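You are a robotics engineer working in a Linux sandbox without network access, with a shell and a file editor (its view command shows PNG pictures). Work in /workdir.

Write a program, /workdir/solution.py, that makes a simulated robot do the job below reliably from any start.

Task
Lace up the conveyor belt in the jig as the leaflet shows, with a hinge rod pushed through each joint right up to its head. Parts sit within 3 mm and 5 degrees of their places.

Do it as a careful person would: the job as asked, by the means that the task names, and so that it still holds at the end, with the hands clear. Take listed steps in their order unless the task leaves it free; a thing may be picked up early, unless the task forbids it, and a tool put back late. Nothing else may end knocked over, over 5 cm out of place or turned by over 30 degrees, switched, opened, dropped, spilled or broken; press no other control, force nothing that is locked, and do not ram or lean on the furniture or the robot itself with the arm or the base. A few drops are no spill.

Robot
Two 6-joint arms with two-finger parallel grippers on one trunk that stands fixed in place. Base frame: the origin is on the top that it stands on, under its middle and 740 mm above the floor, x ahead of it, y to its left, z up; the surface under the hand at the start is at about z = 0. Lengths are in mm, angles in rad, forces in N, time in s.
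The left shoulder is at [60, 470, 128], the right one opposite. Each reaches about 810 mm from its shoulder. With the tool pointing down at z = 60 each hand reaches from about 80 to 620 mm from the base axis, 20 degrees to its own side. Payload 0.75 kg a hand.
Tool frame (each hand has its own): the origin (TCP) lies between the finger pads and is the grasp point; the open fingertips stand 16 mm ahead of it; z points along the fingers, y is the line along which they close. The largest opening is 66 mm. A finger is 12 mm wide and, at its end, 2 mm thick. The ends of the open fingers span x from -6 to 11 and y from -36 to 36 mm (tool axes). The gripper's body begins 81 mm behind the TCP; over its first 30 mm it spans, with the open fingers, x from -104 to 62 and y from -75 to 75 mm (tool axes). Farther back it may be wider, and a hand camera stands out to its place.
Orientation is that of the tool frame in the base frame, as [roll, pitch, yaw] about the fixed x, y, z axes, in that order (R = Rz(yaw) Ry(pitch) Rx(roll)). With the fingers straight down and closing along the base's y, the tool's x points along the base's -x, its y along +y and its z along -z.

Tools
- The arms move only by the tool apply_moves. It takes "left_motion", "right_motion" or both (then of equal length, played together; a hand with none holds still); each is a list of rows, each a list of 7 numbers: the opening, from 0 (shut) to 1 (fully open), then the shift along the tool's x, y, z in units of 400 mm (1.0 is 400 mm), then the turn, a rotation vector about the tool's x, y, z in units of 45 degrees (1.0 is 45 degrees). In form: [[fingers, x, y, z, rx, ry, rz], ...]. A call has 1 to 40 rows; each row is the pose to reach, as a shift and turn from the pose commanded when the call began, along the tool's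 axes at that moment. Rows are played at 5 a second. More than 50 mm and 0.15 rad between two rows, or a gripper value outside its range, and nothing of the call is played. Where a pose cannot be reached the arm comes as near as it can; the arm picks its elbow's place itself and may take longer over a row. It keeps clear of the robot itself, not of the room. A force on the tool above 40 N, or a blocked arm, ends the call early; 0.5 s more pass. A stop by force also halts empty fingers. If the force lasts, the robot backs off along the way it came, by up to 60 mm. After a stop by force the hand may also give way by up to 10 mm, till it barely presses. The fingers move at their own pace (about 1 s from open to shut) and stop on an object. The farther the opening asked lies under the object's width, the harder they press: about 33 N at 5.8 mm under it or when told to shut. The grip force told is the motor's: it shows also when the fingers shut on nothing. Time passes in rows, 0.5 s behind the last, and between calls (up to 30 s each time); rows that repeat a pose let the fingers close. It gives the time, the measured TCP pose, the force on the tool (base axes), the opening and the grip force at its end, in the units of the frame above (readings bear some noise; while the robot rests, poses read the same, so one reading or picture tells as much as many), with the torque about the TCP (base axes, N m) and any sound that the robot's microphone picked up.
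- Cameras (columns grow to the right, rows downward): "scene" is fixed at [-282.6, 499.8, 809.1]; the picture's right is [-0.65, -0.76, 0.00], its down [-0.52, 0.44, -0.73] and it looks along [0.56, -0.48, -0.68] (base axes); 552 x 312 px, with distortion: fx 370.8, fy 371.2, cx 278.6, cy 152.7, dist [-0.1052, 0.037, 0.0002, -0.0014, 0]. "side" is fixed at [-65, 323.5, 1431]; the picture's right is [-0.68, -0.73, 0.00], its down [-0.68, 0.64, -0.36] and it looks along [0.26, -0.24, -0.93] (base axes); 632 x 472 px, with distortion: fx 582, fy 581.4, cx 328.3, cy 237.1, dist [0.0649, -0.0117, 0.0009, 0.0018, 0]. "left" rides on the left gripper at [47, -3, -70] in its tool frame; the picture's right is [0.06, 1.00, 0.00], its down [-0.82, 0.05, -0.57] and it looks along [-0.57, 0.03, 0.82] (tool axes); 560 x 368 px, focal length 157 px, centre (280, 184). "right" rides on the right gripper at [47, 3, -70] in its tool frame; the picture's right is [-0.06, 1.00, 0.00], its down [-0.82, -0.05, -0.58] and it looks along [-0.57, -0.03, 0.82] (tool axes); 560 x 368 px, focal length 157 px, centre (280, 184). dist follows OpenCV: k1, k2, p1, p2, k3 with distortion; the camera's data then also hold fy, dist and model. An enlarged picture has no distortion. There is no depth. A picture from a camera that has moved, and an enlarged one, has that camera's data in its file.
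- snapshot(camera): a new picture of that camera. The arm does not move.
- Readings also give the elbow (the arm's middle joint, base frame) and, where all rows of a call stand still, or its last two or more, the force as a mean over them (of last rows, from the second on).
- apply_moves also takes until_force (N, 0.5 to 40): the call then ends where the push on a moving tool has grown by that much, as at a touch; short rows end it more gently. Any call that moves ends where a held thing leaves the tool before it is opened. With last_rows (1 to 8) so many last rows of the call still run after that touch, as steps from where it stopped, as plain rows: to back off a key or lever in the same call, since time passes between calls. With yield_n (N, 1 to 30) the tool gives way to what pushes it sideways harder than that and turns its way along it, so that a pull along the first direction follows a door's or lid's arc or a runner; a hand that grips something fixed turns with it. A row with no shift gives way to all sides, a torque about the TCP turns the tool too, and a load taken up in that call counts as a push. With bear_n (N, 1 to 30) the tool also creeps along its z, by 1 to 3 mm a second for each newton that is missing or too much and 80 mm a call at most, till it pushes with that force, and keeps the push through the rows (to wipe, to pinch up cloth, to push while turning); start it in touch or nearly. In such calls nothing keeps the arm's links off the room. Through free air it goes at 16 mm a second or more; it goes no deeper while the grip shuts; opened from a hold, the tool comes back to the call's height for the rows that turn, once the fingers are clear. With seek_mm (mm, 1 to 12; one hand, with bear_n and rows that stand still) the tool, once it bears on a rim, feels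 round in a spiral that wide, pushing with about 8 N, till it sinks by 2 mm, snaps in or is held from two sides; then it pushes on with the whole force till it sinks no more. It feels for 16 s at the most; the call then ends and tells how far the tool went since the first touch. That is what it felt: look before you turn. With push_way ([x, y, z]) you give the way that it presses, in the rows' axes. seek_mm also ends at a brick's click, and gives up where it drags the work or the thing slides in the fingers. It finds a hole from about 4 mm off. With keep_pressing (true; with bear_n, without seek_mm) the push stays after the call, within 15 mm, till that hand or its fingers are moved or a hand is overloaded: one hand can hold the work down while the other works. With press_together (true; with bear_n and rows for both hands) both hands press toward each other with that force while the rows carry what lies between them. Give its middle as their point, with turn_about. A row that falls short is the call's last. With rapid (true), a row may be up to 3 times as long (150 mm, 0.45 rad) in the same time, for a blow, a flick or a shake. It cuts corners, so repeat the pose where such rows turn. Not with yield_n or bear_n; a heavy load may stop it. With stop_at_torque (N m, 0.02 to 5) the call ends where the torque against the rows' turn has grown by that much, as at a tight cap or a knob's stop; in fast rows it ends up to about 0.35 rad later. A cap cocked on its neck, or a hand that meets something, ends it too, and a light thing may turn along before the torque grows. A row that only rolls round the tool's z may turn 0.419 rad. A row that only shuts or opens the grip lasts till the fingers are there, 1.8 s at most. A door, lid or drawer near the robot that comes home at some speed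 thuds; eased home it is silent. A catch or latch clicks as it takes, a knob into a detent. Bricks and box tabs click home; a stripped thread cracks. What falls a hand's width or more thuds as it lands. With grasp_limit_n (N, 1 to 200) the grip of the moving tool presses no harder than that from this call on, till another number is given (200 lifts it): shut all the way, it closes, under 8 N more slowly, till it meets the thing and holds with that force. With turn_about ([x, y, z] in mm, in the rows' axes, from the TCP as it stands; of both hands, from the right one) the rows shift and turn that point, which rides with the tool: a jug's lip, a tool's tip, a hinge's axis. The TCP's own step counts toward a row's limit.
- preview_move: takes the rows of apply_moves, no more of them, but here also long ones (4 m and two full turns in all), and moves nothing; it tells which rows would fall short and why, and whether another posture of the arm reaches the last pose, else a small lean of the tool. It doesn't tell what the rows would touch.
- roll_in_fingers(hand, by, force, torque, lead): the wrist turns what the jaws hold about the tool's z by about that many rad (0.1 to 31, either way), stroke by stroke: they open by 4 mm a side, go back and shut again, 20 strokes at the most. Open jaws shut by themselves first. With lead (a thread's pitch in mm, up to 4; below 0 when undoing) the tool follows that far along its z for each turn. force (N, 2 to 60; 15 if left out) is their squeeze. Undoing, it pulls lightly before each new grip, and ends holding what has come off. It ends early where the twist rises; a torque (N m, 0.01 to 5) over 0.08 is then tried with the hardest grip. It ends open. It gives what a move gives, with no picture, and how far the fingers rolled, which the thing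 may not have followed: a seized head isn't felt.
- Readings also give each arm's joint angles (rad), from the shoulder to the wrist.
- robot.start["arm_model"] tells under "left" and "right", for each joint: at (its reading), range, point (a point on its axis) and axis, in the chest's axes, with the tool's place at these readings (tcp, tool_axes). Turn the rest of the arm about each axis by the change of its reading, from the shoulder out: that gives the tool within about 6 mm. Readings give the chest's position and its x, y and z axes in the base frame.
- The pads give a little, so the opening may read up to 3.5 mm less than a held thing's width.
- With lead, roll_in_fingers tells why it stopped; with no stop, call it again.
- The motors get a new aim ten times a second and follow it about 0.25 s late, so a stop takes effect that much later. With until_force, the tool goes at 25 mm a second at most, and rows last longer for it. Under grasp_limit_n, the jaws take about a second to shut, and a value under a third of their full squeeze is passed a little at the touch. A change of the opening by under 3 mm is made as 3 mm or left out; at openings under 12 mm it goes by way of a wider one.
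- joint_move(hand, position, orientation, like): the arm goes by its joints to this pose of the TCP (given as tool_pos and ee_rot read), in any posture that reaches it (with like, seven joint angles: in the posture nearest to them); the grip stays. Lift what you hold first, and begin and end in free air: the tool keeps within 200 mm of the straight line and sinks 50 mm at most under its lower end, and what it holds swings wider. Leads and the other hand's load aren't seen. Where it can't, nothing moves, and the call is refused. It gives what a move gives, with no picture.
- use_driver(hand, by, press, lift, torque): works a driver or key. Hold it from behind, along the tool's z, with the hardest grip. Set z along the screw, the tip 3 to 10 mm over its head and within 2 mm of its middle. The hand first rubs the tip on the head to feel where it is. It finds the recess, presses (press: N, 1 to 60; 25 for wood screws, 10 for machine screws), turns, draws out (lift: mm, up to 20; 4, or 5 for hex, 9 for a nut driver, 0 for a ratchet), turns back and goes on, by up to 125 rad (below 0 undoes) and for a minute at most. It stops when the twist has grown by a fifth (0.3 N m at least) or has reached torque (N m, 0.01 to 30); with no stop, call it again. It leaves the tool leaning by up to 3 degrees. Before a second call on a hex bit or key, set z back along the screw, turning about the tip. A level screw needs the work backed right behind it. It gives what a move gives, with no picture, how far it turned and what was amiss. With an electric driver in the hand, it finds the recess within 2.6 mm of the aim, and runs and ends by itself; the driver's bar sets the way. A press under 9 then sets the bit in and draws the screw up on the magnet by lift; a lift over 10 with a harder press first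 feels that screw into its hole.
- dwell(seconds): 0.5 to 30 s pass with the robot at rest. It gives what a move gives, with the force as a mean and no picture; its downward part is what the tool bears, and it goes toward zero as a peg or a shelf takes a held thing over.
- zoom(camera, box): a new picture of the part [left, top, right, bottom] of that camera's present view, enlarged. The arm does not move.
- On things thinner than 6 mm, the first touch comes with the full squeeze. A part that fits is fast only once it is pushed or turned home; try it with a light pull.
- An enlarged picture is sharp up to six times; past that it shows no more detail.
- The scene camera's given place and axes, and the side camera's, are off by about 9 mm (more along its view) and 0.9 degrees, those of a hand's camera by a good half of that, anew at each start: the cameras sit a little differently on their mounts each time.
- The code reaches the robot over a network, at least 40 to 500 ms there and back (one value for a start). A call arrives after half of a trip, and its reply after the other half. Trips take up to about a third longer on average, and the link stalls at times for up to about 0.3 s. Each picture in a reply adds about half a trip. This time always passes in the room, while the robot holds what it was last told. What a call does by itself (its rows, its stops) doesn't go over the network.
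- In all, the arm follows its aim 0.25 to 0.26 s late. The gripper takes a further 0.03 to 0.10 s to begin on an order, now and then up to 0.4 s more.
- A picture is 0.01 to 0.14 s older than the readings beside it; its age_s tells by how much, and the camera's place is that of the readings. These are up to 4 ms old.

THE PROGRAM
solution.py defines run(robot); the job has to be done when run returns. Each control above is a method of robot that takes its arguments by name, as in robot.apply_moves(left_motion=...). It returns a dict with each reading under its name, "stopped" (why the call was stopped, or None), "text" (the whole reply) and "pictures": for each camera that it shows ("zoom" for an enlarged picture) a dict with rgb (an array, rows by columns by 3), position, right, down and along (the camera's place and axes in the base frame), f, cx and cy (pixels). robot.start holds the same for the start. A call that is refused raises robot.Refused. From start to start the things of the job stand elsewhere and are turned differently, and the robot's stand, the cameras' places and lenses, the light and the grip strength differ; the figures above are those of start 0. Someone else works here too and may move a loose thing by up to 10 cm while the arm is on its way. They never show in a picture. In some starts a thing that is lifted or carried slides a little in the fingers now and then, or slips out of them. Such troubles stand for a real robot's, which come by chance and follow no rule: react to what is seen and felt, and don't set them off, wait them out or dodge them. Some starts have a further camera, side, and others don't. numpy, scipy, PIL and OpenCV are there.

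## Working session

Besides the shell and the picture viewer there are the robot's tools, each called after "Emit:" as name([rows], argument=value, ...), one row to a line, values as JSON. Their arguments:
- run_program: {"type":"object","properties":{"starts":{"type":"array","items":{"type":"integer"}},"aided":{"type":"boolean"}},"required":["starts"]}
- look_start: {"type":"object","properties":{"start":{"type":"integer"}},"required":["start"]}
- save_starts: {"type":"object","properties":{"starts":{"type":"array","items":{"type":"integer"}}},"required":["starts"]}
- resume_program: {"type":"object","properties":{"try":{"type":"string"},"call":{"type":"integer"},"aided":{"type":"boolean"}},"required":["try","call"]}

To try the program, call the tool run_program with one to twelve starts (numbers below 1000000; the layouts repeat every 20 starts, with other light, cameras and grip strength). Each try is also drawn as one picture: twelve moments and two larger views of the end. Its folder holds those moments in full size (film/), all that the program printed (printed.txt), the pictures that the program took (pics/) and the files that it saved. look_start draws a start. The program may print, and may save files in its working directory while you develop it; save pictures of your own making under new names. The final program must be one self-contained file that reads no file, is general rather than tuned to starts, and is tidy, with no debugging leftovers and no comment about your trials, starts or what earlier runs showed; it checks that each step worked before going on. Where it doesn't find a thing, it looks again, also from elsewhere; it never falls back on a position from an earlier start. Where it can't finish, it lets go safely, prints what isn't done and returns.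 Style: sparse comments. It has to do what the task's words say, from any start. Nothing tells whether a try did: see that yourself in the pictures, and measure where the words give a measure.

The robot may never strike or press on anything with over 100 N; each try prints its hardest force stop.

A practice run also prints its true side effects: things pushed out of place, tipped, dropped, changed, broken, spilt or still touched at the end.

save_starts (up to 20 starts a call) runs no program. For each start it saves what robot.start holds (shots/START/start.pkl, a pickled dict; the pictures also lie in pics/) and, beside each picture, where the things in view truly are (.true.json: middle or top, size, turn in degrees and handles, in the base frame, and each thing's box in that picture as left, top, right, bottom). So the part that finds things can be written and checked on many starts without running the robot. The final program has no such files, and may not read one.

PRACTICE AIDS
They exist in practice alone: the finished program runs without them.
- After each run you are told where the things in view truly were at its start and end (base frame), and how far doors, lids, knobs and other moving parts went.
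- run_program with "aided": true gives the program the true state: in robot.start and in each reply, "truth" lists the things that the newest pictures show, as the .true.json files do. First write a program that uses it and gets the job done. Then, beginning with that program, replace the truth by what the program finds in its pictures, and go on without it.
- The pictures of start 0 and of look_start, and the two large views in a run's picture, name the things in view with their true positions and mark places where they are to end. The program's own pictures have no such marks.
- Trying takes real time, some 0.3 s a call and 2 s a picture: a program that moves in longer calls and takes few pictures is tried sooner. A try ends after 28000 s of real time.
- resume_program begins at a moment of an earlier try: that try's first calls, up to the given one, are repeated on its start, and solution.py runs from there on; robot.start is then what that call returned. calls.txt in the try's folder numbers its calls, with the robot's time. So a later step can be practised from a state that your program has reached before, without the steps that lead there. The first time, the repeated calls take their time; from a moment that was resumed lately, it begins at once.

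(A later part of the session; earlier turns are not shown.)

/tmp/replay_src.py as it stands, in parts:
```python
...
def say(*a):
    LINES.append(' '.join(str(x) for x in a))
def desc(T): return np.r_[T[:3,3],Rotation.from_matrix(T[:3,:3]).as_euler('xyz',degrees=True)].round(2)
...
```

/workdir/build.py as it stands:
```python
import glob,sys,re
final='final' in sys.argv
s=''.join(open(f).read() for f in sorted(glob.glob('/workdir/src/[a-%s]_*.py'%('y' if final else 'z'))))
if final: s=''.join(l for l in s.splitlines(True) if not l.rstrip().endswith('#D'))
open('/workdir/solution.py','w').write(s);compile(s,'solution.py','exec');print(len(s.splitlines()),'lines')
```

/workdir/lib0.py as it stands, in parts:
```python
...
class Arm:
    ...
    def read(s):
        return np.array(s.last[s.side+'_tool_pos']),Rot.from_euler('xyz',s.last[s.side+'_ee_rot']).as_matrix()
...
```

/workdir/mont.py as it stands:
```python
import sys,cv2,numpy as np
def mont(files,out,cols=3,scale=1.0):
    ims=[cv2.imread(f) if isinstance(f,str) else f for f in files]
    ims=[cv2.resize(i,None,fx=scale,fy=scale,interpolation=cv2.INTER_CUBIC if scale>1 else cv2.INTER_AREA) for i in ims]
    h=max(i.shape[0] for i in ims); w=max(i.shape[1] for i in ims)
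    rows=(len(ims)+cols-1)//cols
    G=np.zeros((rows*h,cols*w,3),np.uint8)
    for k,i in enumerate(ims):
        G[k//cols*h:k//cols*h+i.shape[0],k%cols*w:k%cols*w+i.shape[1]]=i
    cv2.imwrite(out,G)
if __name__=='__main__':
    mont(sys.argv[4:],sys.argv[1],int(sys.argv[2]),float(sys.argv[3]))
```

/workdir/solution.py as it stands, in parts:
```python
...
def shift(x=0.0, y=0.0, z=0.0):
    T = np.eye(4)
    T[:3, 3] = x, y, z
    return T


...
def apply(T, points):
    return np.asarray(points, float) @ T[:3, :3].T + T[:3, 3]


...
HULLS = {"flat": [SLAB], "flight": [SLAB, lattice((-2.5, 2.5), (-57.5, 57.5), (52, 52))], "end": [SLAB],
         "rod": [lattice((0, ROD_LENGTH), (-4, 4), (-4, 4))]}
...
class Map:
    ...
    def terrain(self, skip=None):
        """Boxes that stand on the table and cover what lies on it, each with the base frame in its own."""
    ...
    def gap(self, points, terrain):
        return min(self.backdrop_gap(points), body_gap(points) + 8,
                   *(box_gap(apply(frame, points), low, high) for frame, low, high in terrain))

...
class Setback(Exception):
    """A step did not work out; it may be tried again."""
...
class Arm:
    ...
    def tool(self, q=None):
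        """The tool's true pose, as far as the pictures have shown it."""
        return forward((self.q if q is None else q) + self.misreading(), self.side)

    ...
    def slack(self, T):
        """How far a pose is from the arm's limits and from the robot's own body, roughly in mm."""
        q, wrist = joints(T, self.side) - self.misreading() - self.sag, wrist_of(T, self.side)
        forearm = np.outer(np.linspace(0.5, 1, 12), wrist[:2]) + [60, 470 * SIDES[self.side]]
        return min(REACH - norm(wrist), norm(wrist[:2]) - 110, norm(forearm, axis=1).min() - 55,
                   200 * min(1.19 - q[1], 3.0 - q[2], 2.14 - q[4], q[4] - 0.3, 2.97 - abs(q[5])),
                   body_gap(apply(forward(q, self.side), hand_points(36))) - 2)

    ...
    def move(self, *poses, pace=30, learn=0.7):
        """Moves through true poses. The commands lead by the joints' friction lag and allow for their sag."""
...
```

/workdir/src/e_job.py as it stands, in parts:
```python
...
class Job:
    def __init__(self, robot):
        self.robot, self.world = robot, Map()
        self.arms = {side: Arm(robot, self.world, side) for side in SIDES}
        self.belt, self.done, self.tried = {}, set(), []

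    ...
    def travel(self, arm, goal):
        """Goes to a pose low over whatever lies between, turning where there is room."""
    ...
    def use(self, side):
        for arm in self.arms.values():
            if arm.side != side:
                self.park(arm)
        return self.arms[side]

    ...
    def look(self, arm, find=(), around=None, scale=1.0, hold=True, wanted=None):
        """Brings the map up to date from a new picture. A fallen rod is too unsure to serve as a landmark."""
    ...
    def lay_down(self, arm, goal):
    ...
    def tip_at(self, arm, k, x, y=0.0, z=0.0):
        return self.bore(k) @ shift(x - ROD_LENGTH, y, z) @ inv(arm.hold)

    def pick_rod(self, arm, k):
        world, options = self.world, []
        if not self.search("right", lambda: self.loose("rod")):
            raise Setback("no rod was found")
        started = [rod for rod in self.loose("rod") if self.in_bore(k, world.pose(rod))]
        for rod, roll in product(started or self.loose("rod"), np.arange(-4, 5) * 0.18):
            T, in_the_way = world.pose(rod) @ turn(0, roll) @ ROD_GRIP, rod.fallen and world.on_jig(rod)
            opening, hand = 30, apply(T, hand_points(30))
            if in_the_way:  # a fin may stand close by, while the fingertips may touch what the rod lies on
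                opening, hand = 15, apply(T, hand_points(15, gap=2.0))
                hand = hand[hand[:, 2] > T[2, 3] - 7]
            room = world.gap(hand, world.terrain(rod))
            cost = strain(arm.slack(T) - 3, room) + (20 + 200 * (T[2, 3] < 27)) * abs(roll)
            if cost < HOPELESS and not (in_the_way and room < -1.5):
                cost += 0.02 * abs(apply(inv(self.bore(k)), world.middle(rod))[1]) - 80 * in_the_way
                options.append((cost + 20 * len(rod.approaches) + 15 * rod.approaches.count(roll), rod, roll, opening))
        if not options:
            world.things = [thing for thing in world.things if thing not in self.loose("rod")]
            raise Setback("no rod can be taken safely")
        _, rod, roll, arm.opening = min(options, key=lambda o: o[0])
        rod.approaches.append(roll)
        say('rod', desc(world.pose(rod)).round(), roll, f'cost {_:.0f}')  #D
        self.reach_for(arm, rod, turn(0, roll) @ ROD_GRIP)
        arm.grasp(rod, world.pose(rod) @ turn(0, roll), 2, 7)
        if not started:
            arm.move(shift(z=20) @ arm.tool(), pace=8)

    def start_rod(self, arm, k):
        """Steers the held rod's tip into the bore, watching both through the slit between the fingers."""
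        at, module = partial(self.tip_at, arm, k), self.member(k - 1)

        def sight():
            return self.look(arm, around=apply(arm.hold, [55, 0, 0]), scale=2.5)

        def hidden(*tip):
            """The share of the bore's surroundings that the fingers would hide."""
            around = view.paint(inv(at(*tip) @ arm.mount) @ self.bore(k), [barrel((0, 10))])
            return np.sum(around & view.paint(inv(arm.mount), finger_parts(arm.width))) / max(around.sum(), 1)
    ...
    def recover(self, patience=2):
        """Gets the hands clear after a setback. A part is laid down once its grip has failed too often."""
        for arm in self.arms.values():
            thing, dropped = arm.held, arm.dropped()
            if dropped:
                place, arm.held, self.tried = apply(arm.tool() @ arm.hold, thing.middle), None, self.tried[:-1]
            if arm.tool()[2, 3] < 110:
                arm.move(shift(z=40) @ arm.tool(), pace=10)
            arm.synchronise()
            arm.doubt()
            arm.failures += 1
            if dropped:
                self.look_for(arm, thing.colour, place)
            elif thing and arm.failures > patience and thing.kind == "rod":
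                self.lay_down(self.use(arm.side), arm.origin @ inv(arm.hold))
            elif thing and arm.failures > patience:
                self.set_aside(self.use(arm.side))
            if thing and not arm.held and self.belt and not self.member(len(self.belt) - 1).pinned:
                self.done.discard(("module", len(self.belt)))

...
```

```bash
cd /workdir && cat exp.py && python - <<'E'
p='src/e_job.py'; s=open(p).read()
s=s.replace("self.belt, self.done, self.tried = {}, set(), []","self.belt, self.done, self.tried, self.rests = {}, set(), [], []")
s=s.replace("""        if not started:
            arm.move(shift(z=20) @ arm.tool(), pace=8)
""","""        if not started:
            self.rests.append(arm.origin)
            arm.move(shift(z=20) @ arm.tool(), pace=8)

    def put_back(self, arm):
        \"\"\"Lays the held rod in the latest place that a rod was taken from and that is free and easy to reach.\"\"\"
        def room(T):
            return min(arm.slack(T @ inv(arm.hold)), self.world.gap(apply(T, HULLS["rod"][0]), self.world.terrain()))

        place = next((T for T in reversed(self.rests) if room(T) > 15), arm.origin)
        say('put back', [round(room(T)) for T in self.rests], desc(place).round())  #D
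        self.lay_down(arm, place @ inv(arm.hold))
""")
s=s.replace("self.lay_down(self.use(arm.side), arm.origin @ inv(arm.hold))","self.put_back(self.use(arm.side))")
open(p,'w').write(s)
E
cat > e16.py <<'E'

_start_rod = Job.start_rod
FORCED = {1: 3, 5: 3}
def start_rod(self, arm, k):
    if FORCED.get(k):
        FORCED[k] -= 1
        self.travel(arm, self.tip_at(arm, k, 160, 0, 66))
        self.look(arm, hold=False)
        raise Setback('forced')
    _start_rod(self, arm, k)
Job.start_rod = start_rod
E
python exp.py e16.py; grep -c put_back solution.py; tail -5 solution.py
```

```text
import sys,glob
s=''.join(open(f).read() for f in sorted(glob.glob('/workdir/src/[a-z]_*.py')))
s+='\n'+open(sys.argv[1]).read()
open('/workdir/solution.py','w').write(s);compile(s,'solution.py','exec')
2
        self.travel(arm, self.tip_at(arm, k, 160, 0, 66))
        self.look(arm, hold=False)
        raise Setback('forced')
    _start_rod(self, arm, k)
Job.start_rod = start_rod
```

Emit:
run_program(starts=[127,189])

```text
start 127: the program ran to its end; ended at 719 s after 431 calls; force stops 0; side effects: none; picture: runs/064_start127/film.png
truly, at the start (base frame, mm): flight module middle [241.0, 410.0, 26.0], turned 130.0 degrees; hinge rod middle [197.0, -331.0, 25.0], turned -14.0 degrees; flat belt module middle [125.0, 100.0, 8.0], turned 29.0 degrees; hinge rod middle [232.0, -340.0, 25.0], turned 166.0 degrees; flat belt module middle [303.0, 224.0, 8.0], turned -73.0 degrees; hinge rod middle [266.0, -348.0, 25.0], turned 166.0 degrees; flight module middle [550.0, 275.0, 26.0], turned -115.0 degrees; hinge rod middle [300.0, -357.0, 25.0], turned 166.0 degrees; flat belt module middle [398.0, 175.0, 8.0], turned 90.0 degrees; hinge rod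 middle [334.0, -365.0, 25.0], turned 166.0 degrees; rod rack middle [265.0, -349.0, 13.0], turned -104.0 degrees
truly, at the end (base frame, mm): flight module middle [417.0, 6.0, 54.0], turned -90.0 degrees; hinge rod middle [361.0, 3.0, 35.0], turned 0.0 degrees; flat belt module middle [342.0, 6.0, 36.0], turned 90.0 degrees; hinge rod middle [285.0, 3.0, 35.0], turned 180.0 degrees; flat belt module middle [380.0, 6.0, 36.0], turned -90.0 degrees; hinge rod middle [399.0, 3.0, 35.0], turned -180.0 degrees; flight module middle [304.0, 6.0, 54.0], turned -91.0 degrees; hinge rod middle [436.0, 2.0, 36.0], turned 180.0 degrees; flat belt module middle [266.0, 6.0, 36.0], turned 89.0 degrees; hinge rod middle [323.0, 3.0, 35.0], turned 0.0 degrees; rod rack middle [259.0, -349.0, 13.0], turned -104.0 degrees
Setback: forced
Setback: forced
Setback: forced
Setback: the part is no longer where it was
Setback: forced
Setback: forced
Setback: forced
The belt is laced.

start 189: the program ran to its end; ended at 702 s after 433 calls; force stops 0; side effects: none; picture: runs/064_start189/film.png
truly, at the start (base frame, mm): flight module middle [272.0, 400.0, 26.0], turned 144.0 degrees; hinge rod middle [153.0, -338.0, 25.0], turned 26.0 degrees; flat belt module middle [99.0, 128.0, 8.0], turned -158.0 degrees; hinge rod middle [185.0, -322.0, 25.0], turned -154.0 degrees; flat belt module middle [237.0, 179.0, 8.0], turned -94.0 degrees; hinge rod middle [217.0, -306.0, 25.0], turned -154.0 degrees; flight module middle [548.0, 154.0, 26.0], turned 55.0 degrees; hinge rod middle [248.0, -290.0, 25.0], turned -154.0 degrees; flat belt module middle [370.0, 174.0, 8.0], turned -107.0 degrees; hinge rod middle [279.0, -275.0, 25.0], turned -154.0 degrees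; rod rack middle [216.0, -307.0, 13.0], turned -64.0 degrees; leaflet middle [571.0, -173.0, 133.0], turned -96.0 degrees; family tray lid middle [305.0, 745.0, 14.0], turned 0.0 degrees
truly, at the end (base frame, mm): flight module middle [367.0, -44.0, 54.0], turned -90.0 degrees; hinge rod middle [273.0, -47.0, 35.0], turned 0.0 degrees; flat belt module middle [330.0, -44.0, 36.0], turned -90.0 degrees; hinge rod middle [311.0, -47.0, 35.0], turned 180.0 degrees; flat belt module middle [292.0, -44.0, 36.0], turned -90.0 degrees; hinge rod middle [386.0, -48.0, 36.0], turned -180.0 degrees; flight module middle [254.0, -44.0, 54.0], turned 89.0 degrees; hinge rod middle [348.0, -47.0, 35.0], turned 180.0 degrees; flat belt module middle [216.0, -44.0, 36.0], turned -91.0 degrees; hinge rod middle [235.0, -47.0, 35.0], turned -1.0 degrees; rod rack middle [211.0, -309.0, 13.0], turned -64.0 degrees; leaflet middle [571.0, -173.0, 133.0], turned -96.0 degrees; family tray lid middle [305.0, 745.0, 14.0], turned 0.0 degrees
Setback: forced
Setback: forced
Setback: forced
Setback: forced
Setback: forced
Setback: forced
The belt is laced.
```

```bash
cd /workdir && for s in 127 189; do grep -A9 "^put back" runs/064_start$s/log.txt | cut -c1-150; echo; done; python build.py final && grep -n "say(\|shown(\|#D\|LOG\|SHOTS\|FITS\|MARKS\|REPLIES\|traceback\|FORCED" solution.py; awk 'length>120' solution.py; diff final_v5.py solution.py; cp solution.py final_v6.py; cp -r src src_bak12
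```

```text
put back [27] [ 315. -444.   25.    0.    0.   75.]
route [21.6]
  [27] call 70 r rod:1.00/42/s0.5 rod:0.93/55/s0.9 rod:0.83/63/s1.9
route [66.9]
route [24.6]
  [28] call 77 l flight1:0.94/71/s0.2 end0:1.00/13/s0.3 flat:1.00/137/s1.0 flat:0.97/34/s0.5
joint 1 [0.2 0.8 0.2]
route [24.1]
rod [ 281. -436.   25.   -0.   -0.   76.] 0.0 cost 7
route [66.8]
--
put back [55, 56, 35, 16, 55, 24] [ 215. -417.   25.   10.    0.   84.]
route [35.7]
  [111] call 368 r flight4:0.87/10/s0.5
route [67.1]
route [66.4]
  [112] call 375 l flat5:0.90/68/s0.4 flight4:1.00/17/s0.4 flat3:1.00/11/s1.1 rod:1.00/20/s0.2
joint 5 [ 1.3 -0.9  0.2]
route [66.]
rod [ 215. -417.   25.   10.    0.   85.] 0.0 cost 22
route [67.2]

put back [27] [ 309. -345.   25.   -0.   -0.  116.]
route [21.9]
  [23] call 61 r rod:1.00/34/s0.7 rod:0.95/39/s0.7 rod:0.87/42/s0.4 rod:0.88/46/s0.2
route [51.8]
route [9.5]
  [24] call 68 l flight1:0.85/64/s0.6 end0:1.00/11/s0.3 flat:0.97/143/s1.3 rod:0.80/17/s0.6
joint 1 [-0.3  0.8 -0. ]
route [9.8]
rod [ 246. -375.   25.   -0.   -0.  116.] 0.0 cost 8
route [65.]
--
put back [52, 40, 61, 17, 17, 52] [ 310. -348.   25.  -10.    0.  116.]
route [41.9]
  [103] call 350 r
route [57.9]
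route [39.]
  [104] call 358 l flight4:1.00/26/s0.5 flat5:0.87/85/s0.9 rod:0.86/47/s0.7
joint 5 [ 0.  -0.8 -0.9]
route [39.6]
rod [ 307. -349.   24.  -10.    0.  116.] 0.18 cost 44
route [52.5]

1599 lines
1017c1017
<         self.belt, self.done, self.tried = {}, set(), []
---
>         self.belt, self.done, self.tried, self.rests = {}, set(), [], []
1418a1419
>             self.rests.append(arm.origin)
1420a1422,1429
>     def put_back(self, arm):
>         """Lays the held rod in the latest place that a rod was taken from and that is free and easy to reach."""
>         def room(T):
>             return min(arm.slack(T @ inv(arm.hold)), self.world.gap(apply(T, HULLS["rod"][0]), self.world.terrain()))
> 
>         place = next((T for T in reversed(self.rests) if room(T) > 15), arm.origin)
>         self.lay_down(arm, place @ inv(arm.hold))
> 
1559c1568
<                 self.lay_down(self.use(arm.side), arm.origin @ inv(arm.hold))
---
>                 self.put_back(self.use(arm.side))
```

Emit:
run_program(starts=[240,241,242,243,244,245,246,247,248,249,250,251])

```text
start 240: the program ran to its end; ended at 766 s after 377 calls; force stops 0; side effects: none; picture: runs/065_start240/film.png
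truly, at the start (base frame, mm): flight module middle [263.0, 316.0, 26.0], turned 25.0 degrees; hinge rod middle [349.0, -331.0, 25.0], turned -29.0 degrees; flat belt module middle [153.0, 104.0, 8.0], turned 46.0 degrees; hinge rod middle [381.0, -349.0, 25.0], turned 151.0 degrees; flat belt module middle [325.0, 160.0, 8.0], turned -77.0 degrees; hinge rod middle [412.0, -366.0, 25.0], turned 151.0 degrees; flight module middle [500.0, 170.0, 26.0], turned -92.0 degrees; hinge rod middle [442.0, -383.0, 25.0], turned 151.0 degrees; flat belt module middle [421.0, 208.0, 8.0], turned -93.0 degrees; hinge rod middle [473.0, -400.0, 25.0], turned 151.0 degrees; rod rack middle [411.0, -366.0, 13.0], turned -119.0 degrees
truly, at the end (base frame, mm): flight module middle [417.0, -44.0, 54.0], turned -90.0 degrees; hinge rod middle [399.0, -48.0, 35.0], turned 0.0 degrees; flat belt module middle [380.0, -44.0, 36.0], turned 90.0 degrees; hinge rod middle [361.0, -47.0, 35.0], turned -180.0 degrees; flat belt module middle [342.0, -44.0, 36.0], turned -90.0 degrees; hinge rod middle [324.0, -47.0, 35.0], turned 180.0 degrees; flight module middle [305.0, -44.0, 54.0], turned -90.0 degrees; hinge rod middle [436.0, -48.0, 36.0], turned 180.0 degrees; flat belt module middle [267.0, -44.0, 36.0], turned -90.0 degrees; hinge rod middle [286.0, -47.0, 35.0], turned 180.0 degrees; rod rack middle [404.0, -365.0, 13.0], turned -121.0 degrees; family tray lid middle [355.0, 745.0, 14.0], turned 0.0 degrees
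Setback: the part is no longer where it was
The belt is laced.

start 241: the program ran to its end; ended at 591 s after 374 calls; force stops 0; side effects: none; picture: runs/065_start241/film.png
truly, at the start (base frame, mm): flight module middle [295.0, 432.0, 26.0], turned -147.0 degrees; hinge rod middle [256.0, -262.0, 25.0], turned -11.0 degrees; flat belt module middle [175.0, 269.0, 8.0], turned 101.0 degrees; hinge rod middle [292.0, -269.0, 25.0], turned 169.0 degrees; flat belt module middle [267.0, 202.0, 8.0], turned -97.0 degrees; hinge rod middle [326.0, -275.0, 25.0], turned 169.0 degrees; flight module middle [450.0, 296.0, 26.0], turned 87.0 degrees; hinge rod middle [361.0, -282.0, 25.0], turned 169.0 degrees; flat belt module middle [357.0, 231.0, 8.0], turned -90.0 degrees; hinge rod middle [395.0, -288.0, 25.0], turned 169.0 degrees; rod rack middle [326.0, -276.0, 13.0], turned -101.0 degrees; probe chart middle [584.0, -855.0, 133.0], turned -90.0 degrees; leaflet middle [568.0, -78.0, 133.0], turned -92.0 degrees
truly, at the end (base frame, mm): flight module middle [368.0, 6.0, 54.0], turned 90.0 degrees; hinge rod middle [274.0, 3.0, 35.0], turned 0.0 degrees; flat belt module middle [330.0, 6.0, 36.0], turned 90.0 degrees; hinge rod middle [235.0, 3.0, 35.0], turned 180.0 degrees; flat belt module middle [292.0, 6.0, 36.0], turned -90.0 degrees; hinge rod middle [311.0, 3.0, 35.0], turned -180.0 degrees; flight module middle [255.0, 6.0, 54.0], turned 90.0 degrees; hinge rod middle [349.0, 3.0, 35.0], turned -180.0 degrees; flat belt module middle [217.0, 6.0, 36.0], turned -90.0 degrees; hinge rod middle [386.0, 2.0, 36.0], turned -180.0 degrees; rod rack middle [324.0, -276.0, 13.0], turned -101.0 degrees
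Setback: the part is no longer where it was
The belt is laced.

start 242: the program ran to its end; ended at 610 s after 373 calls; force stops 0; side effects: none; picture: runs/065_start242/film.png
truly, at the start (base frame, mm): flight module middle [332.0, 437.0, 26.0], turned 32.0 degrees; hinge rod middle [264.0, -263.0, 25.0], turned -11.0 degrees; flat belt module middle [108.0, 170.0, 8.0], turned 134.0 degrees; hinge rod middle [299.0, -270.0, 25.0], turned 169.0 degrees; flat belt module middle [273.0, 232.0, 8.0], turned -76.0 degrees; hinge rod middle [334.0, -277.0, 25.0], turned 169.0 degrees; flight module middle [500.0, 220.0, 26.0], turned -92.0 degrees; hinge rod middle [368.0, -284.0, 25.0], turned 169.0 degrees; flat belt module middle [393.0, 234.0, 8.0], turned -65.0 degrees; hinge rod middle [402.0, -290.0, 25.0], turned 169.0 degrees; rod rack middle [333.0, -277.0, 13.0], turned -101.0 degrees; family tray lid middle [355.0, 795.0, 14.0], turned 0.0 degrees
truly, at the end (base frame, mm): flight module middle [417.0, 6.0, 54.0], turned 89.0 degrees; hinge rod middle [285.0, 3.0, 35.0], turned -1.0 degrees; flat belt module middle [379.0, 6.0, 36.0], turned -91.0 degrees; hinge rod middle [322.0, 3.0, 35.0], turned 179.0 degrees; flat belt module middle [341.0, 6.0, 36.0], turned 89.0 degrees; hinge rod middle [360.0, 3.0, 35.0], turned 179.0 degrees; flight module middle [304.0, 6.0, 54.0], turned -91.0 degrees; hinge rod middle [397.0, 3.0, 35.0], turned 179.0 degrees; flat belt module middle [266.0, 6.0, 36.0], turned -91.0 degrees; hinge rod middle [436.0, 2.0, 36.0], turned 180.0 degrees; rod rack middle [329.0, -278.0, 13.0], turned -102.0 degrees
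Setback: the part is no longer where it was
The belt is laced.

start 243: the program ran to its end; ended at 716 s after 365 calls; force stops 0; side effects: none; picture: runs/065_start243/film.png
truly, at the start (base frame, mm): flight module middle [350.0, 436.0, 26.0], turned -27.0 degrees; hinge rod middle [219.0, -227.0, 25.0], turned 11.0 degrees; flat belt module middle [176.0, -65.0, 8.0], turned 179.0 degrees; hinge rod middle [255.0, -219.0, 25.0], turned -169.0 degrees; flat belt module middle [319.0, 283.0, 8.0], turned -68.0 degrees; hinge rod middle [289.0, -213.0, 25.0], turned -169.0 degrees; flight module middle [508.0, 324.0, 26.0], turned -173.0 degrees; hinge rod middle [324.0, -206.0, 25.0], turned -169.0 degrees; flat belt module middle [41.0, 224.0, 8.0], turned -173.0 degrees; hinge rod middle [358.0, -199.0, 25.0], turned -169.0 degrees; rod rack middle [289.0, -213.0, 13.0], turned -79.0 degrees; probe chart middle [534.0, -805.0, 133.0], turned -90.0 degrees
truly, at the end (base frame, mm): flight module middle [318.0, 56.0, 54.0], turned 90.0 degrees; hinge rod middle [223.0, 53.0, 35.0], turned -1.0 degrees; flat belt module middle [166.0, 56.0, 36.0], turned 89.0 degrees; hinge rod middle [261.0, 53.0, 35.0], turned 180.0 degrees; flat belt module middle [242.0, 56.0, 36.0], turned -91.0 degrees; hinge rod middle [185.0, 53.0, 35.0], turned 179.0 degrees; flight module middle [204.0, 56.0, 54.0], turned -91.0 degrees; hinge rod middle [336.0, 52.0, 36.0], turned -180.0 degrees; flat belt module middle [280.0, 56.0, 36.0], turned 90.0 degrees; hinge rod middle [299.0, 53.0, 35.0], turned 180.0 degrees; rod rack middle [284.0, -215.0, 13.0], turned -79.0 degrees
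The belt is laced.

start 244: the program ran to its end; ended at 771 s after 408 calls; force stops 0; side effects: none; picture: runs/065_start244/film.png
truly, at the start (base frame, mm): flight module middle [294.0, 396.0, 26.0], turned 5.0 degrees; hinge rod middle [326.0, -268.0, 25.0], turned -9.0 degrees; flat belt module middle [91.0, 56.0, 8.0], turned -87.0 degrees; hinge rod middle [362.0, -273.0, 25.0], turned 171.0 degrees; flat belt module middle [424.0, -126.0, 8.0], turned -8.0 degrees; hinge rod middle [397.0, -278.0, 25.0], turned 171.0 degrees; flight module middle [556.0, 315.0, 26.0], turned 177.0 degrees; hinge rod middle [432.0, -283.0, 25.0], turned 171.0 degrees; flat belt module middle [285.0, 256.0, 8.0], turned 167.0 degrees; hinge rod middle [466.0, -288.0, 25.0], turned 171.0 degrees; rod rack middle [396.0, -279.0, 13.0], turned -99.0 degrees
truly, at the end (base frame, mm): flight module middle [305.0, 6.0, 54.0], turned -90.0 degrees; hinge rod middle [361.0, 2.0, 35.0], turned 0.0 degrees; flat belt module middle [342.0, 6.0, 36.0], turned 90.0 degrees; hinge rod middle [324.0, 3.0, 35.0], turned 180.0 degrees; flat belt module middle [267.0, 6.0, 36.0], turned -90.0 degrees; hinge rod middle [286.0, 3.0, 35.0], turned 180.0 degrees; flight module middle [418.0, 6.0, 54.0], turned -90.0 degrees; hinge rod middle [436.0, 2.0, 36.0], turned 180.0 degrees; flat belt module middle [380.0, 6.0, 36.0], turned 90.0 degrees; hinge rod middle [399.0, 2.0, 35.0], turned -180.0 degrees; rod rack middle [394.0, -280.0, 13.0], turned -99.0 degrees
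Setback: the part slipped out of the hand
Setback: the module is of the other kind
Setback: the part slipped out of the hand
The belt is laced.

start 245: the program ran to its end; ended at 604 s after 376 calls; force stops 0; side effects: none; picture: runs/065_start245/film.png
truly, at the start (base frame, mm): flight module middle [379.0, 362.0, 26.0], turned 3.0 degrees; hinge rod middle [288.0, -431.0, 25.0], turned 20.0 degrees; flat belt module middle [208.0, 236.0, 8.0], turned -81.0 degrees; hinge rod middle [322.0, -418.0, 25.0], turned -160.0 degrees; flat belt module middle [127.0, 51.0, 8.0], turned 83.0 degrees; hinge rod middle [355.0, -406.0, 25.0], turned -160.0 degrees; flight module middle [444.0, 225.0, 26.0], turned -88.0 degrees; hinge rod middle [388.0, -394.0, 25.0], turned -160.0 degrees; flat belt module middle [343.0, 165.0, 8.0], turned -73.0 degrees; hinge rod middle [421.0, -382.0, 25.0], turned -160.0 degrees; rod rack middle [355.0, -407.0, 13.0], turned -70.0 degrees; probe chart middle [584.0, -855.0, 133.0], turned -90.0 degrees
truly, at the end (base frame, mm): flight module middle [367.0, 6.0, 54.0], turned 90.0 degrees; hinge rod middle [310.0, 3.0, 35.0], turned 0.0 degrees; flat belt module middle [329.0, 6.0, 36.0], turned -90.0 degrees; hinge rod middle [273.0, 3.0, 35.0], turned 180.0 degrees; flat belt module middle [216.0, 6.0, 36.0], turned 90.0 degrees; hinge rod middle [236.0, 3.0, 35.0], turned 180.0 degrees; flight module middle [254.0, 6.0, 54.0], turned -90.0 degrees; hinge rod middle [386.0, 2.0, 36.0], turned 180.0 degrees; flat belt module middle [292.0, 6.0, 36.0], turned -90.0 degrees; hinge rod middle [348.0, 3.0, 35.0], turned 180.0 degrees; rod rack middle [348.0, -408.0, 13.0], turned -69.0 degrees
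Setback: the part is no longer where it was
The belt is laced.

start 246: the program ran to its end; ended at 600 s after 366 calls; force stops 0; side effects: none; picture: runs/065_start246/film.png
truly, at the start (base frame, mm): flight module middle [432.0, 466.0, 26.0], turned 121.0 degrees; hinge rod middle [281.0, -268.0, 25.0], turned 20.0 degrees; flat belt module middle [240.0, 263.0, 8.0], turned -89.0 degrees; hinge rod middle [315.0, -255.0, 25.0], turned -160.0 degrees; flat belt module middle [93.0, 167.0, 8.0], turned -95.0 degrees; hinge rod middle [348.0, -243.0, 25.0], turned -160.0 degrees; flight module middle [351.0, 224.0, 26.0], turned 107.0 degrees; hinge rod middle [381.0, -231.0, 25.0], turned -160.0 degrees; flat belt module middle [360.0, -76.0, 8.0], turned 173.0 degrees; hinge rod middle [414.0, -219.0, 25.0], turned -160.0 degrees; rod rack middle [347.0, -244.0, 13.0], turned -70.0 degrees; probe chart middle [634.0, -805.0, 133.0], turned -90.0 degrees
truly, at the end (base frame, mm): flight module middle [417.0, 56.0, 54.0], turned 90.0 degrees; hinge rod middle [284.0, 53.0, 35.0], turned -1.0 degrees; flat belt module middle [341.0, 56.0, 36.0], turned -91.0 degrees; hinge rod middle [322.0, 53.0, 35.0], turned 179.0 degrees; flat belt module middle [379.0, 56.0, 36.0], turned -90.0 degrees; hinge rod middle [360.0, 53.0, 35.0], turned 179.0 degrees; flight module middle [303.0, 56.0, 54.0], turned 89.0 degrees; hinge rod middle [398.0, 53.0, 35.0], turned 179.0 degrees; flat belt module middle [265.0, 56.0, 36.0], turned 89.0 degrees; hinge rod middle [436.0, 52.0, 36.0], turned 180.0 degrees; rod rack middle [346.0, -244.0, 13.0], turned -70.0 degrees
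Setback: the part is no longer where it was
The belt is laced.

start 247: the program ran to its end; ended at 678 s after 374 calls; force stops 0; side effects: none; picture: runs/065_start247/film.png
truly, at the start (base frame, mm): flight module middle [241.0, 410.0, 26.0], turned 130.0 degrees; hinge rod middle [197.0, -331.0, 25.0], turned -14.0 degrees; flat belt module middle [125.0, 100.0, 8.0], turned 29.0 degrees; hinge rod middle [232.0, -340.0, 25.0], turned 166.0 degrees; flat belt module middle [303.0, 224.0, 8.0], turned -73.0 degrees; hinge rod middle [266.0, -348.0, 25.0], turned 166.0 degrees; flight module middle [550.0, 275.0, 26.0], turned -115.0 degrees; hinge rod middle [300.0, -357.0, 25.0], turned 166.0 degrees; flat belt module middle [398.0, 175.0, 8.0], turned 90.0 degrees; hinge rod middle [334.0, -365.0, 25.0], turned 166.0 degrees; rod rack middle [265.0, -349.0, 13.0], turned -104.0 degrees
truly, at the end (base frame, mm): flight module middle [417.0, 6.0, 54.0], turned -90.0 degrees; hinge rod middle [286.0, 3.0, 35.0], turned 0.0 degrees; flat belt module middle [342.0, 6.0, 36.0], turned 90.0 degrees; hinge rod middle [324.0, 2.0, 35.0], turned 180.0 degrees; flat belt module middle [380.0, 6.0, 36.0], turned -90.0 degrees; hinge rod middle [361.0, 3.0, 35.0], turned -180.0 degrees; flight module middle [305.0, 6.0, 54.0], turned -90.0 degrees; hinge rod middle [399.0, 3.0, 35.0], turned -180.0 degrees; flat belt module middle [268.0, 5.0, 36.0], turned 90.0 degrees; hinge rod middle [436.0, 2.0, 36.0], turned 180.0 degrees; rod rack middle [260.0, -348.0, 13.0], turned -105.0 degrees
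Setback: the right arm was stopped
The belt is laced.

start 248: the program ran to its end; ended at 604 s after 388 calls; force stops 0; side effects: none; picture: runs/065_start248/film.png
truly, at the start (base frame, mm): flight module middle [91.0, 248.0, 26.0], turned 4.0 degrees; hinge rod middle [213.0, -327.0, 25.0], turned 15.0 degrees; flat belt module middle [103.0, 88.0, 8.0], turned -104.0 degrees; hinge rod middle [248.0, -318.0, 25.0], turned -165.0 degrees; flat belt module middle [315.0, 148.0, 8.0], turned 91.0 degrees; hinge rod middle [282.0, -309.0, 25.0], turned -165.0 degrees; flight module middle [449.0, 216.0, 26.0], turned 130.0 degrees; hinge rod middle [316.0, -300.0, 25.0], turned -165.0 degrees; flat belt module middle [310.0, 356.0, 8.0], turned -103.0 degrees; hinge rod middle [350.0, -291.0, 25.0], turned -165.0 degrees; rod rack middle [282.0, -310.0, 13.0], turned -75.0 degrees; leaflet middle [571.0, -104.0, 133.0], turned -95.0 degrees
truly, at the end (base frame, mm): flight module middle [368.0, -44.0, 54.0], turned -90.0 degrees; hinge rod middle [236.0, -47.0, 35.0], turned 0.0 degrees; flat belt module middle [217.0, -44.0, 36.0], turned 90.0 degrees; hinge rod middle [274.0, -47.0, 35.0], turned 180.0 degrees; flat belt module middle [330.0, -44.0, 36.0], turned 90.0 degrees; hinge rod middle [312.0, -48.0, 35.0], turned 180.0 degrees; flight module middle [255.0, -44.0, 54.0], turned 90.0 degrees; hinge rod middle [349.0, -47.0, 35.0], turned -180.0 degrees; flat belt module middle [293.0, -44.0, 36.0], turned 90.0 degrees; hinge rod middle [386.0, -48.0, 36.0], turned 180.0 degrees; rod rack middle [280.0, -310.0, 13.0], turned -75.0 degrees; family tray lid middle [305.0, 745.0, 14.0], turned 0.0 degrees; leaflet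 middle [571.0, -104.0, 133.0], turned -95.0 degrees
Setback: the part slipped out of the hand
The belt is laced.

start 249: the program ran to its end; ended at 682 s after 382 calls; force stops 0; side effects: none; picture: runs/065_start249/film.png
truly, at the start (base frame, mm): flight module middle [272.0, 400.0, 26.0], turned 144.0 degrees; hinge rod middle [153.0, -338.0, 25.0], turned 26.0 degrees; flat belt module middle [99.0, 128.0, 8.0], turned -158.0 degrees; hinge rod middle [185.0, -322.0, 25.0], turned -154.0 degrees; flat belt module middle [237.0, 179.0, 8.0], turned -94.0 degrees; hinge rod middle [217.0, -306.0, 25.0], turned -154.0 degrees; flight module middle [548.0, 154.0, 26.0], turned 55.0 degrees; hinge rod middle [248.0, -290.0, 25.0], turned -154.0 degrees; flat belt module middle [370.0, 174.0, 8.0], turned -107.0 degrees; hinge rod middle [279.0, -275.0, 25.0], turned -154.0 degrees; rod rack middle [216.0, -307.0, 13.0], turned -64.0 degrees; leaflet middle [571.0, -173.0, 133.0], turned -96.0 degrees; family tray lid middle [305.0, 745.0, 14.0], turned 0.0 degrees
truly, at the end (base frame, mm): flight module middle [367.0, -44.0, 54.0], turned -90.0 degrees; hinge rod middle [235.0, -47.0, 35.0], turned -1.0 degrees; flat belt module middle [291.0, -44.0, 36.0], turned -91.0 degrees; hinge rod middle [272.0, -47.0, 35.0], turned 179.0 degrees; flat belt module middle [216.0, -44.0, 36.0], turned -91.0 degrees; hinge rod middle [310.0, -47.0, 35.0], turned 179.0 degrees; flight module middle [254.0, -44.0, 54.0], turned 89.0 degrees; hinge rod middle [348.0, -47.0, 35.0], turned 179.0 degrees; flat belt module middle [329.0, -44.0, 36.0], turned -90.0 degrees; hinge rod middle [386.0, -48.0, 36.0], turned 180.0 degrees; rod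 rack middle [213.0, -309.0, 13.0], turned -65.0 degrees; leaflet middle [571.0, -173.0, 133.0], turned -96.0 degrees; family tray lid middle [305.0, 745.0, 14.0], turned 0.0 degrees
The belt is laced.

start 250: the program ran to its end; ended at 655 s after 386 calls; force stops 0; side effects: none; picture: runs/065_start250/film.png
truly, at the start (base frame, mm): flight module middle [347.0, 328.0, 26.0], turned 20.0 degrees; hinge rod middle [247.0, -470.0, 25.0], turned 18.0 degrees; flat belt module middle [38.0, 119.0, 8.0], turned -158.0 degrees; hinge rod middle [282.0, -459.0, 25.0], turned -162.0 degrees; flat belt module middle [181.0, 142.0, 8.0], turned -92.0 degrees; hinge rod middle [315.0, -448.0, 25.0], turned -162.0 degrees; flight module middle [341.0, 180.0, 26.0], turned -89.0 degrees; hinge rod middle [348.0, -438.0, 25.0], turned -162.0 degrees; flat belt module middle [260.0, 157.0, 8.0], turned -91.0 degrees; hinge rod middle [382.0, -427.0, 25.0], turned -162.0 degrees; rod rack middle [315.0, -449.0, 13.0], turned -72.0 degrees; leaflet middle [489.0, -75.0, 133.0], turned -90.0 degrees
truly, at the end (base frame, mm): flight module middle [268.0, -44.0, 54.0], turned 90.0 degrees; hinge rod middle [286.0, -48.0, 36.0], turned 0.0 degrees; flat belt module middle [230.0, -44.0, 36.0], turned -90.0 degrees; hinge rod middle [136.0, -47.0, 35.0], turned 180.0 degrees; flat belt module middle [192.0, -44.0, 36.0], turned -90.0 degrees; hinge rod middle [248.0, -47.0, 35.0], turned 180.0 degrees; flight module middle [155.0, -44.0, 54.0], turned -90.0 degrees; hinge rod middle [211.0, -47.0, 35.0], turned 180.0 degrees; flat belt module middle [117.0, -44.0, 36.0], turned -90.0 degrees; hinge rod middle [174.0, -47.0, 35.0], turned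 180.0 degrees; rod rack middle [309.0, -450.0, 13.0], turned -73.0 degrees; leaflet middle [489.0, -75.0, 133.0], turned -90.0 degrees; family tray lid middle [205.0, 745.0, 14.0], turned 0.0 degrees
Setback: no rod was found
The belt is laced.

start 251: the program ran to its end; ended at 769 s after 422 calls; force stops 0; side effects: none; picture: runs/065_start251/film.png
truly, at the start (base frame, mm): flight module middle [237.0, 354.0, 26.0], turned 158.0 degrees; hinge rod middle [169.0, -266.0, 25.0], turned -9.0 degrees; flat belt module middle [72.0, 180.0, 8.0], turned 179.0 degrees; hinge rod middle [205.0, -271.0, 25.0], turned 171.0 degrees; flat belt module middle [195.0, 193.0, 8.0], turned -93.0 degrees; hinge rod middle [240.0, -277.0, 25.0], turned 171.0 degrees; flight module middle [450.0, 230.0, 26.0], turned -47.0 degrees; hinge rod middle [275.0, -282.0, 25.0], turned 171.0 degrees; flat belt module middle [318.0, 165.0, 8.0], turned -86.0 degrees; hinge rod middle [309.0, -288.0, 25.0], turned 171.0 degrees; rod rack middle [239.0, -277.0, 13.0], turned -99.0 degrees; leaflet middle [519.0, -102.0, 133.0], turned -93.0 degrees; family tray lid middle [255.0, 745.0, 14.0], turned 0.0 degrees
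truly, at the end (base frame, mm): flight module middle [317.0, -44.0, 54.0], turned -90.0 degrees; hinge rod middle [186.0, -47.0, 35.0], turned 0.0 degrees; flat belt module middle [167.0, -44.0, 36.0], turned 90.0 degrees; hinge rod middle [224.0, -49.0, 35.0], turned -180.0 degrees; flat belt module middle [280.0, -44.0, 36.0], turned 90.0 degrees; hinge rod middle [261.0, -48.0, 35.0], turned -180.0 degrees; flight module middle [205.0, -44.0, 54.0], turned 90.0 degrees; hinge rod middle [299.0, -47.0, 35.0], turned -180.0 degrees; flat belt module middle [242.0, -45.0, 36.0], turned -90.0 degrees; hinge rod middle [336.0, -48.0, 36.0], turned -180.0 degrees; rod rack middle [235.0, -273.0, 13.0], turned -102.0 degrees; leaflet middle [519.0, -102.0, 133.0], turned -93.0 degrees; family tray lid middle [255.0, 745.0, 14.0], turned 0.0 degrees
Setback: the part slipped out of the hand
Setback: the part slipped out of the hand
The belt is laced.
```

```bash
cd /workdir; tail -n 28 runs/065_start251/calls.txt | tr '\n' ';'; echo; ls runs/065_start251/pics | grep png | tail -n 14 | tr '\n' ' '; python mont.py /tmp/m.png 3 0.9 $(ls runs/065_start251/pics/*zoom.png | tail -n 6)
```

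```text
395 711.2 s apply_moves;396 712.7 s apply_moves;397 714.2 s apply_moves;398 717.5 s apply_moves;399 719.1 s apply_moves;400 721.4 s apply_moves;401 723.3 s apply_moves;402 723.5 s zoom;403 728.5 s apply_moves;404 734.2 s apply_moves;405 735.5 s apply_moves;406 735.7 s snapshot;407 739.1 s apply_moves;408 741.3 s apply_moves;409 742.6 s apply_moves;410 748.3 s apply_moves;411 750.0 s apply_moves;412 754.5 s apply_moves;413 754.7 s zoom;414 756.7 s apply_moves;415 756.9 s zoom;416 758.9 s apply_moves;417 759.1 s zoom;418 761.2 s apply_moves;419 761.4 s zoom;420 763.5 s apply_moves;421 763.7 s zoom;422 768.7 s apply_moves;
414_right.png 418_right.png 420_zoom.png 422_zoom.png 427_zoom.png 431_zoom.png 442_zoom.png 451_zoom.png 455_left.png 462_zoom.png 464_zoom.png 467_zoom.png 469_zoom.png 471_zoom.png 
```

View /tmp/m.png

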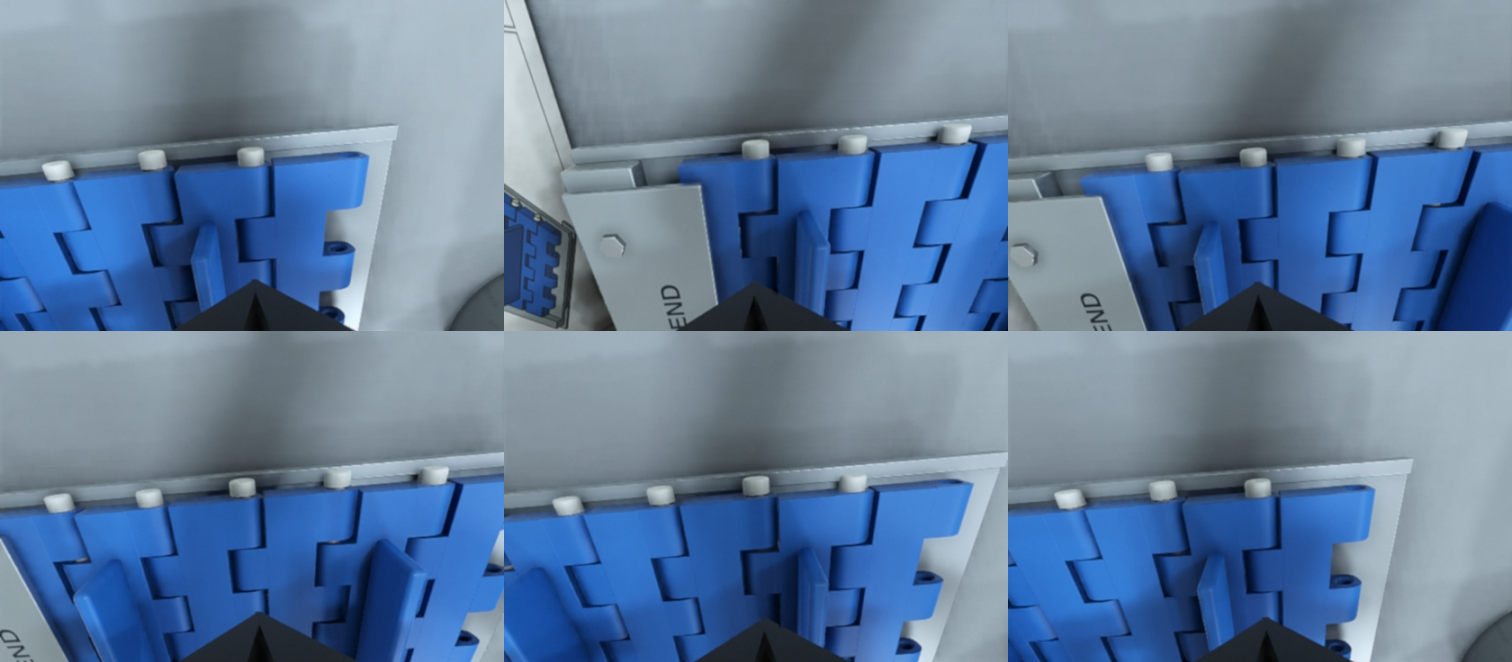

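```bash
cd /workdir && python - <<'E'
import cv2,numpy as np
ims=[]
for n,(x,y) in ((467,(269,174)),(469,(280,172)),(471,(278,174))):
    im=cv2.imread(f'runs/065_start251/pics/{n}_zoom.png')
    ims.append(cv2.resize(im[y-30:y+30,x-35:x+35],None,fx=6,fy=6,interpolation=cv2.INTER_CUBIC))
cv2.imwrite('/tmp/m.png',np.hstack(ims))
E
grep -h "^gap" runs/0[56]*/log.txt | awk '$2<3' | awk '{printf "%.1f\n",$2}' | sort -n | uniq -c | tr '\n' ';'
```

```text
      1 -1.2;      1 -1.0;      2 -0.5;      2 -0.4;      9 -0.3;     29 -0.2;     38 -0.1;     32 -0.0;     50 0.0;     60 0.1;     66 0.2;     23 0.3;     20 0.4;     15 0.5;      5 0.6;     12 0.7;      4 0.8;      2 0.9;      4 1.0;      4 1.3;      1 1.4;      1 1.6;      1 1.7;      1 1.8;      1 2.0;      1 2.1;
```

View /tmp/m.png

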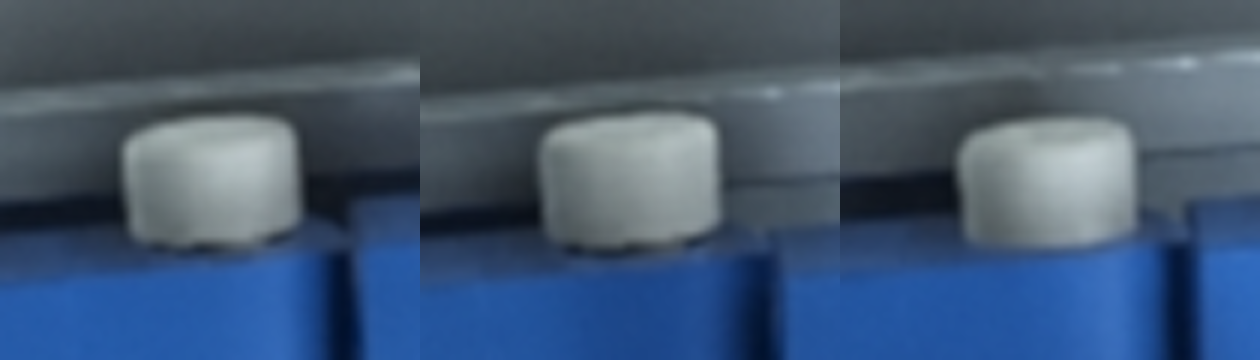

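```bash
cd /workdir && grep -n joint_move runs/065_start250/calls.txt; ls runs/065_start250/pics | grep png | sed 's/.png//' | tr '\n' ' '; python build.py; cp solution.py /tmp/debug.py; cp final_v6.py solution.py
```

```text
1:1 0.8 s joint_move
2:2 1.6 s joint_move
000_left 000_right 000_scene 000_side 003_zoom 004_zoom 008_right 011_right 013_right 016_right 018_right 021_right 024_right 026_left 029_left 032_left 038_left 041_left 044_left 048_left 054_left 056_left 059_left 068_left 072_right 074_right 078_right 083_right 085_zoom 087_zoom 092_zoom 096_zoom 107_zoom 117_zoom 122_left 124_left 127_left 131_left 133_left 135_left 137_left 145_left 150_right 152_right 155_right 160_right 162_zoom 164_zoom 169_zoom 173_zoom 183_zoom 192_zoom 196_left 198_left 201_left 204_left 207_left 210_left 212_left 219_left 222_left 224_left 227_left 230_left 232_left 234_left 236_left 244_left 246_left 248_left 251_left 255_left 257_left 259_left 261_left 269_left 273_right 275_right 278_right 283_right 285_zoom 287_zoom 291_zoom 296_zoom 305_zoom 314_zoom 316_right 318_right 321_right 326_right 328_zoom 330_zoom 334_zoom 338_zoom 348_zoom 356_zoom 358_right 361_right 363_right 365_right 367_right 369_right 371_right 373_right 376_right 378_right 381_right 385_right 387_zoom 389_zoom 393_zoom 397_zoom 407_zoom 415_zoom 420_left 424_zoom 426_zoom 428_zoom 430_zoom 432_zoom 1686 lines
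```

```bash
cd /workdir/runs/065_start250/pics && python ../../../mont.py /tmp/m.png 3 0.9 008_right.png 358_right.png 361_right.png 363_right.png 365_right.png 367_right.png 369_right.png 371_right.png 373_right.png
```

```text
(no output)
```

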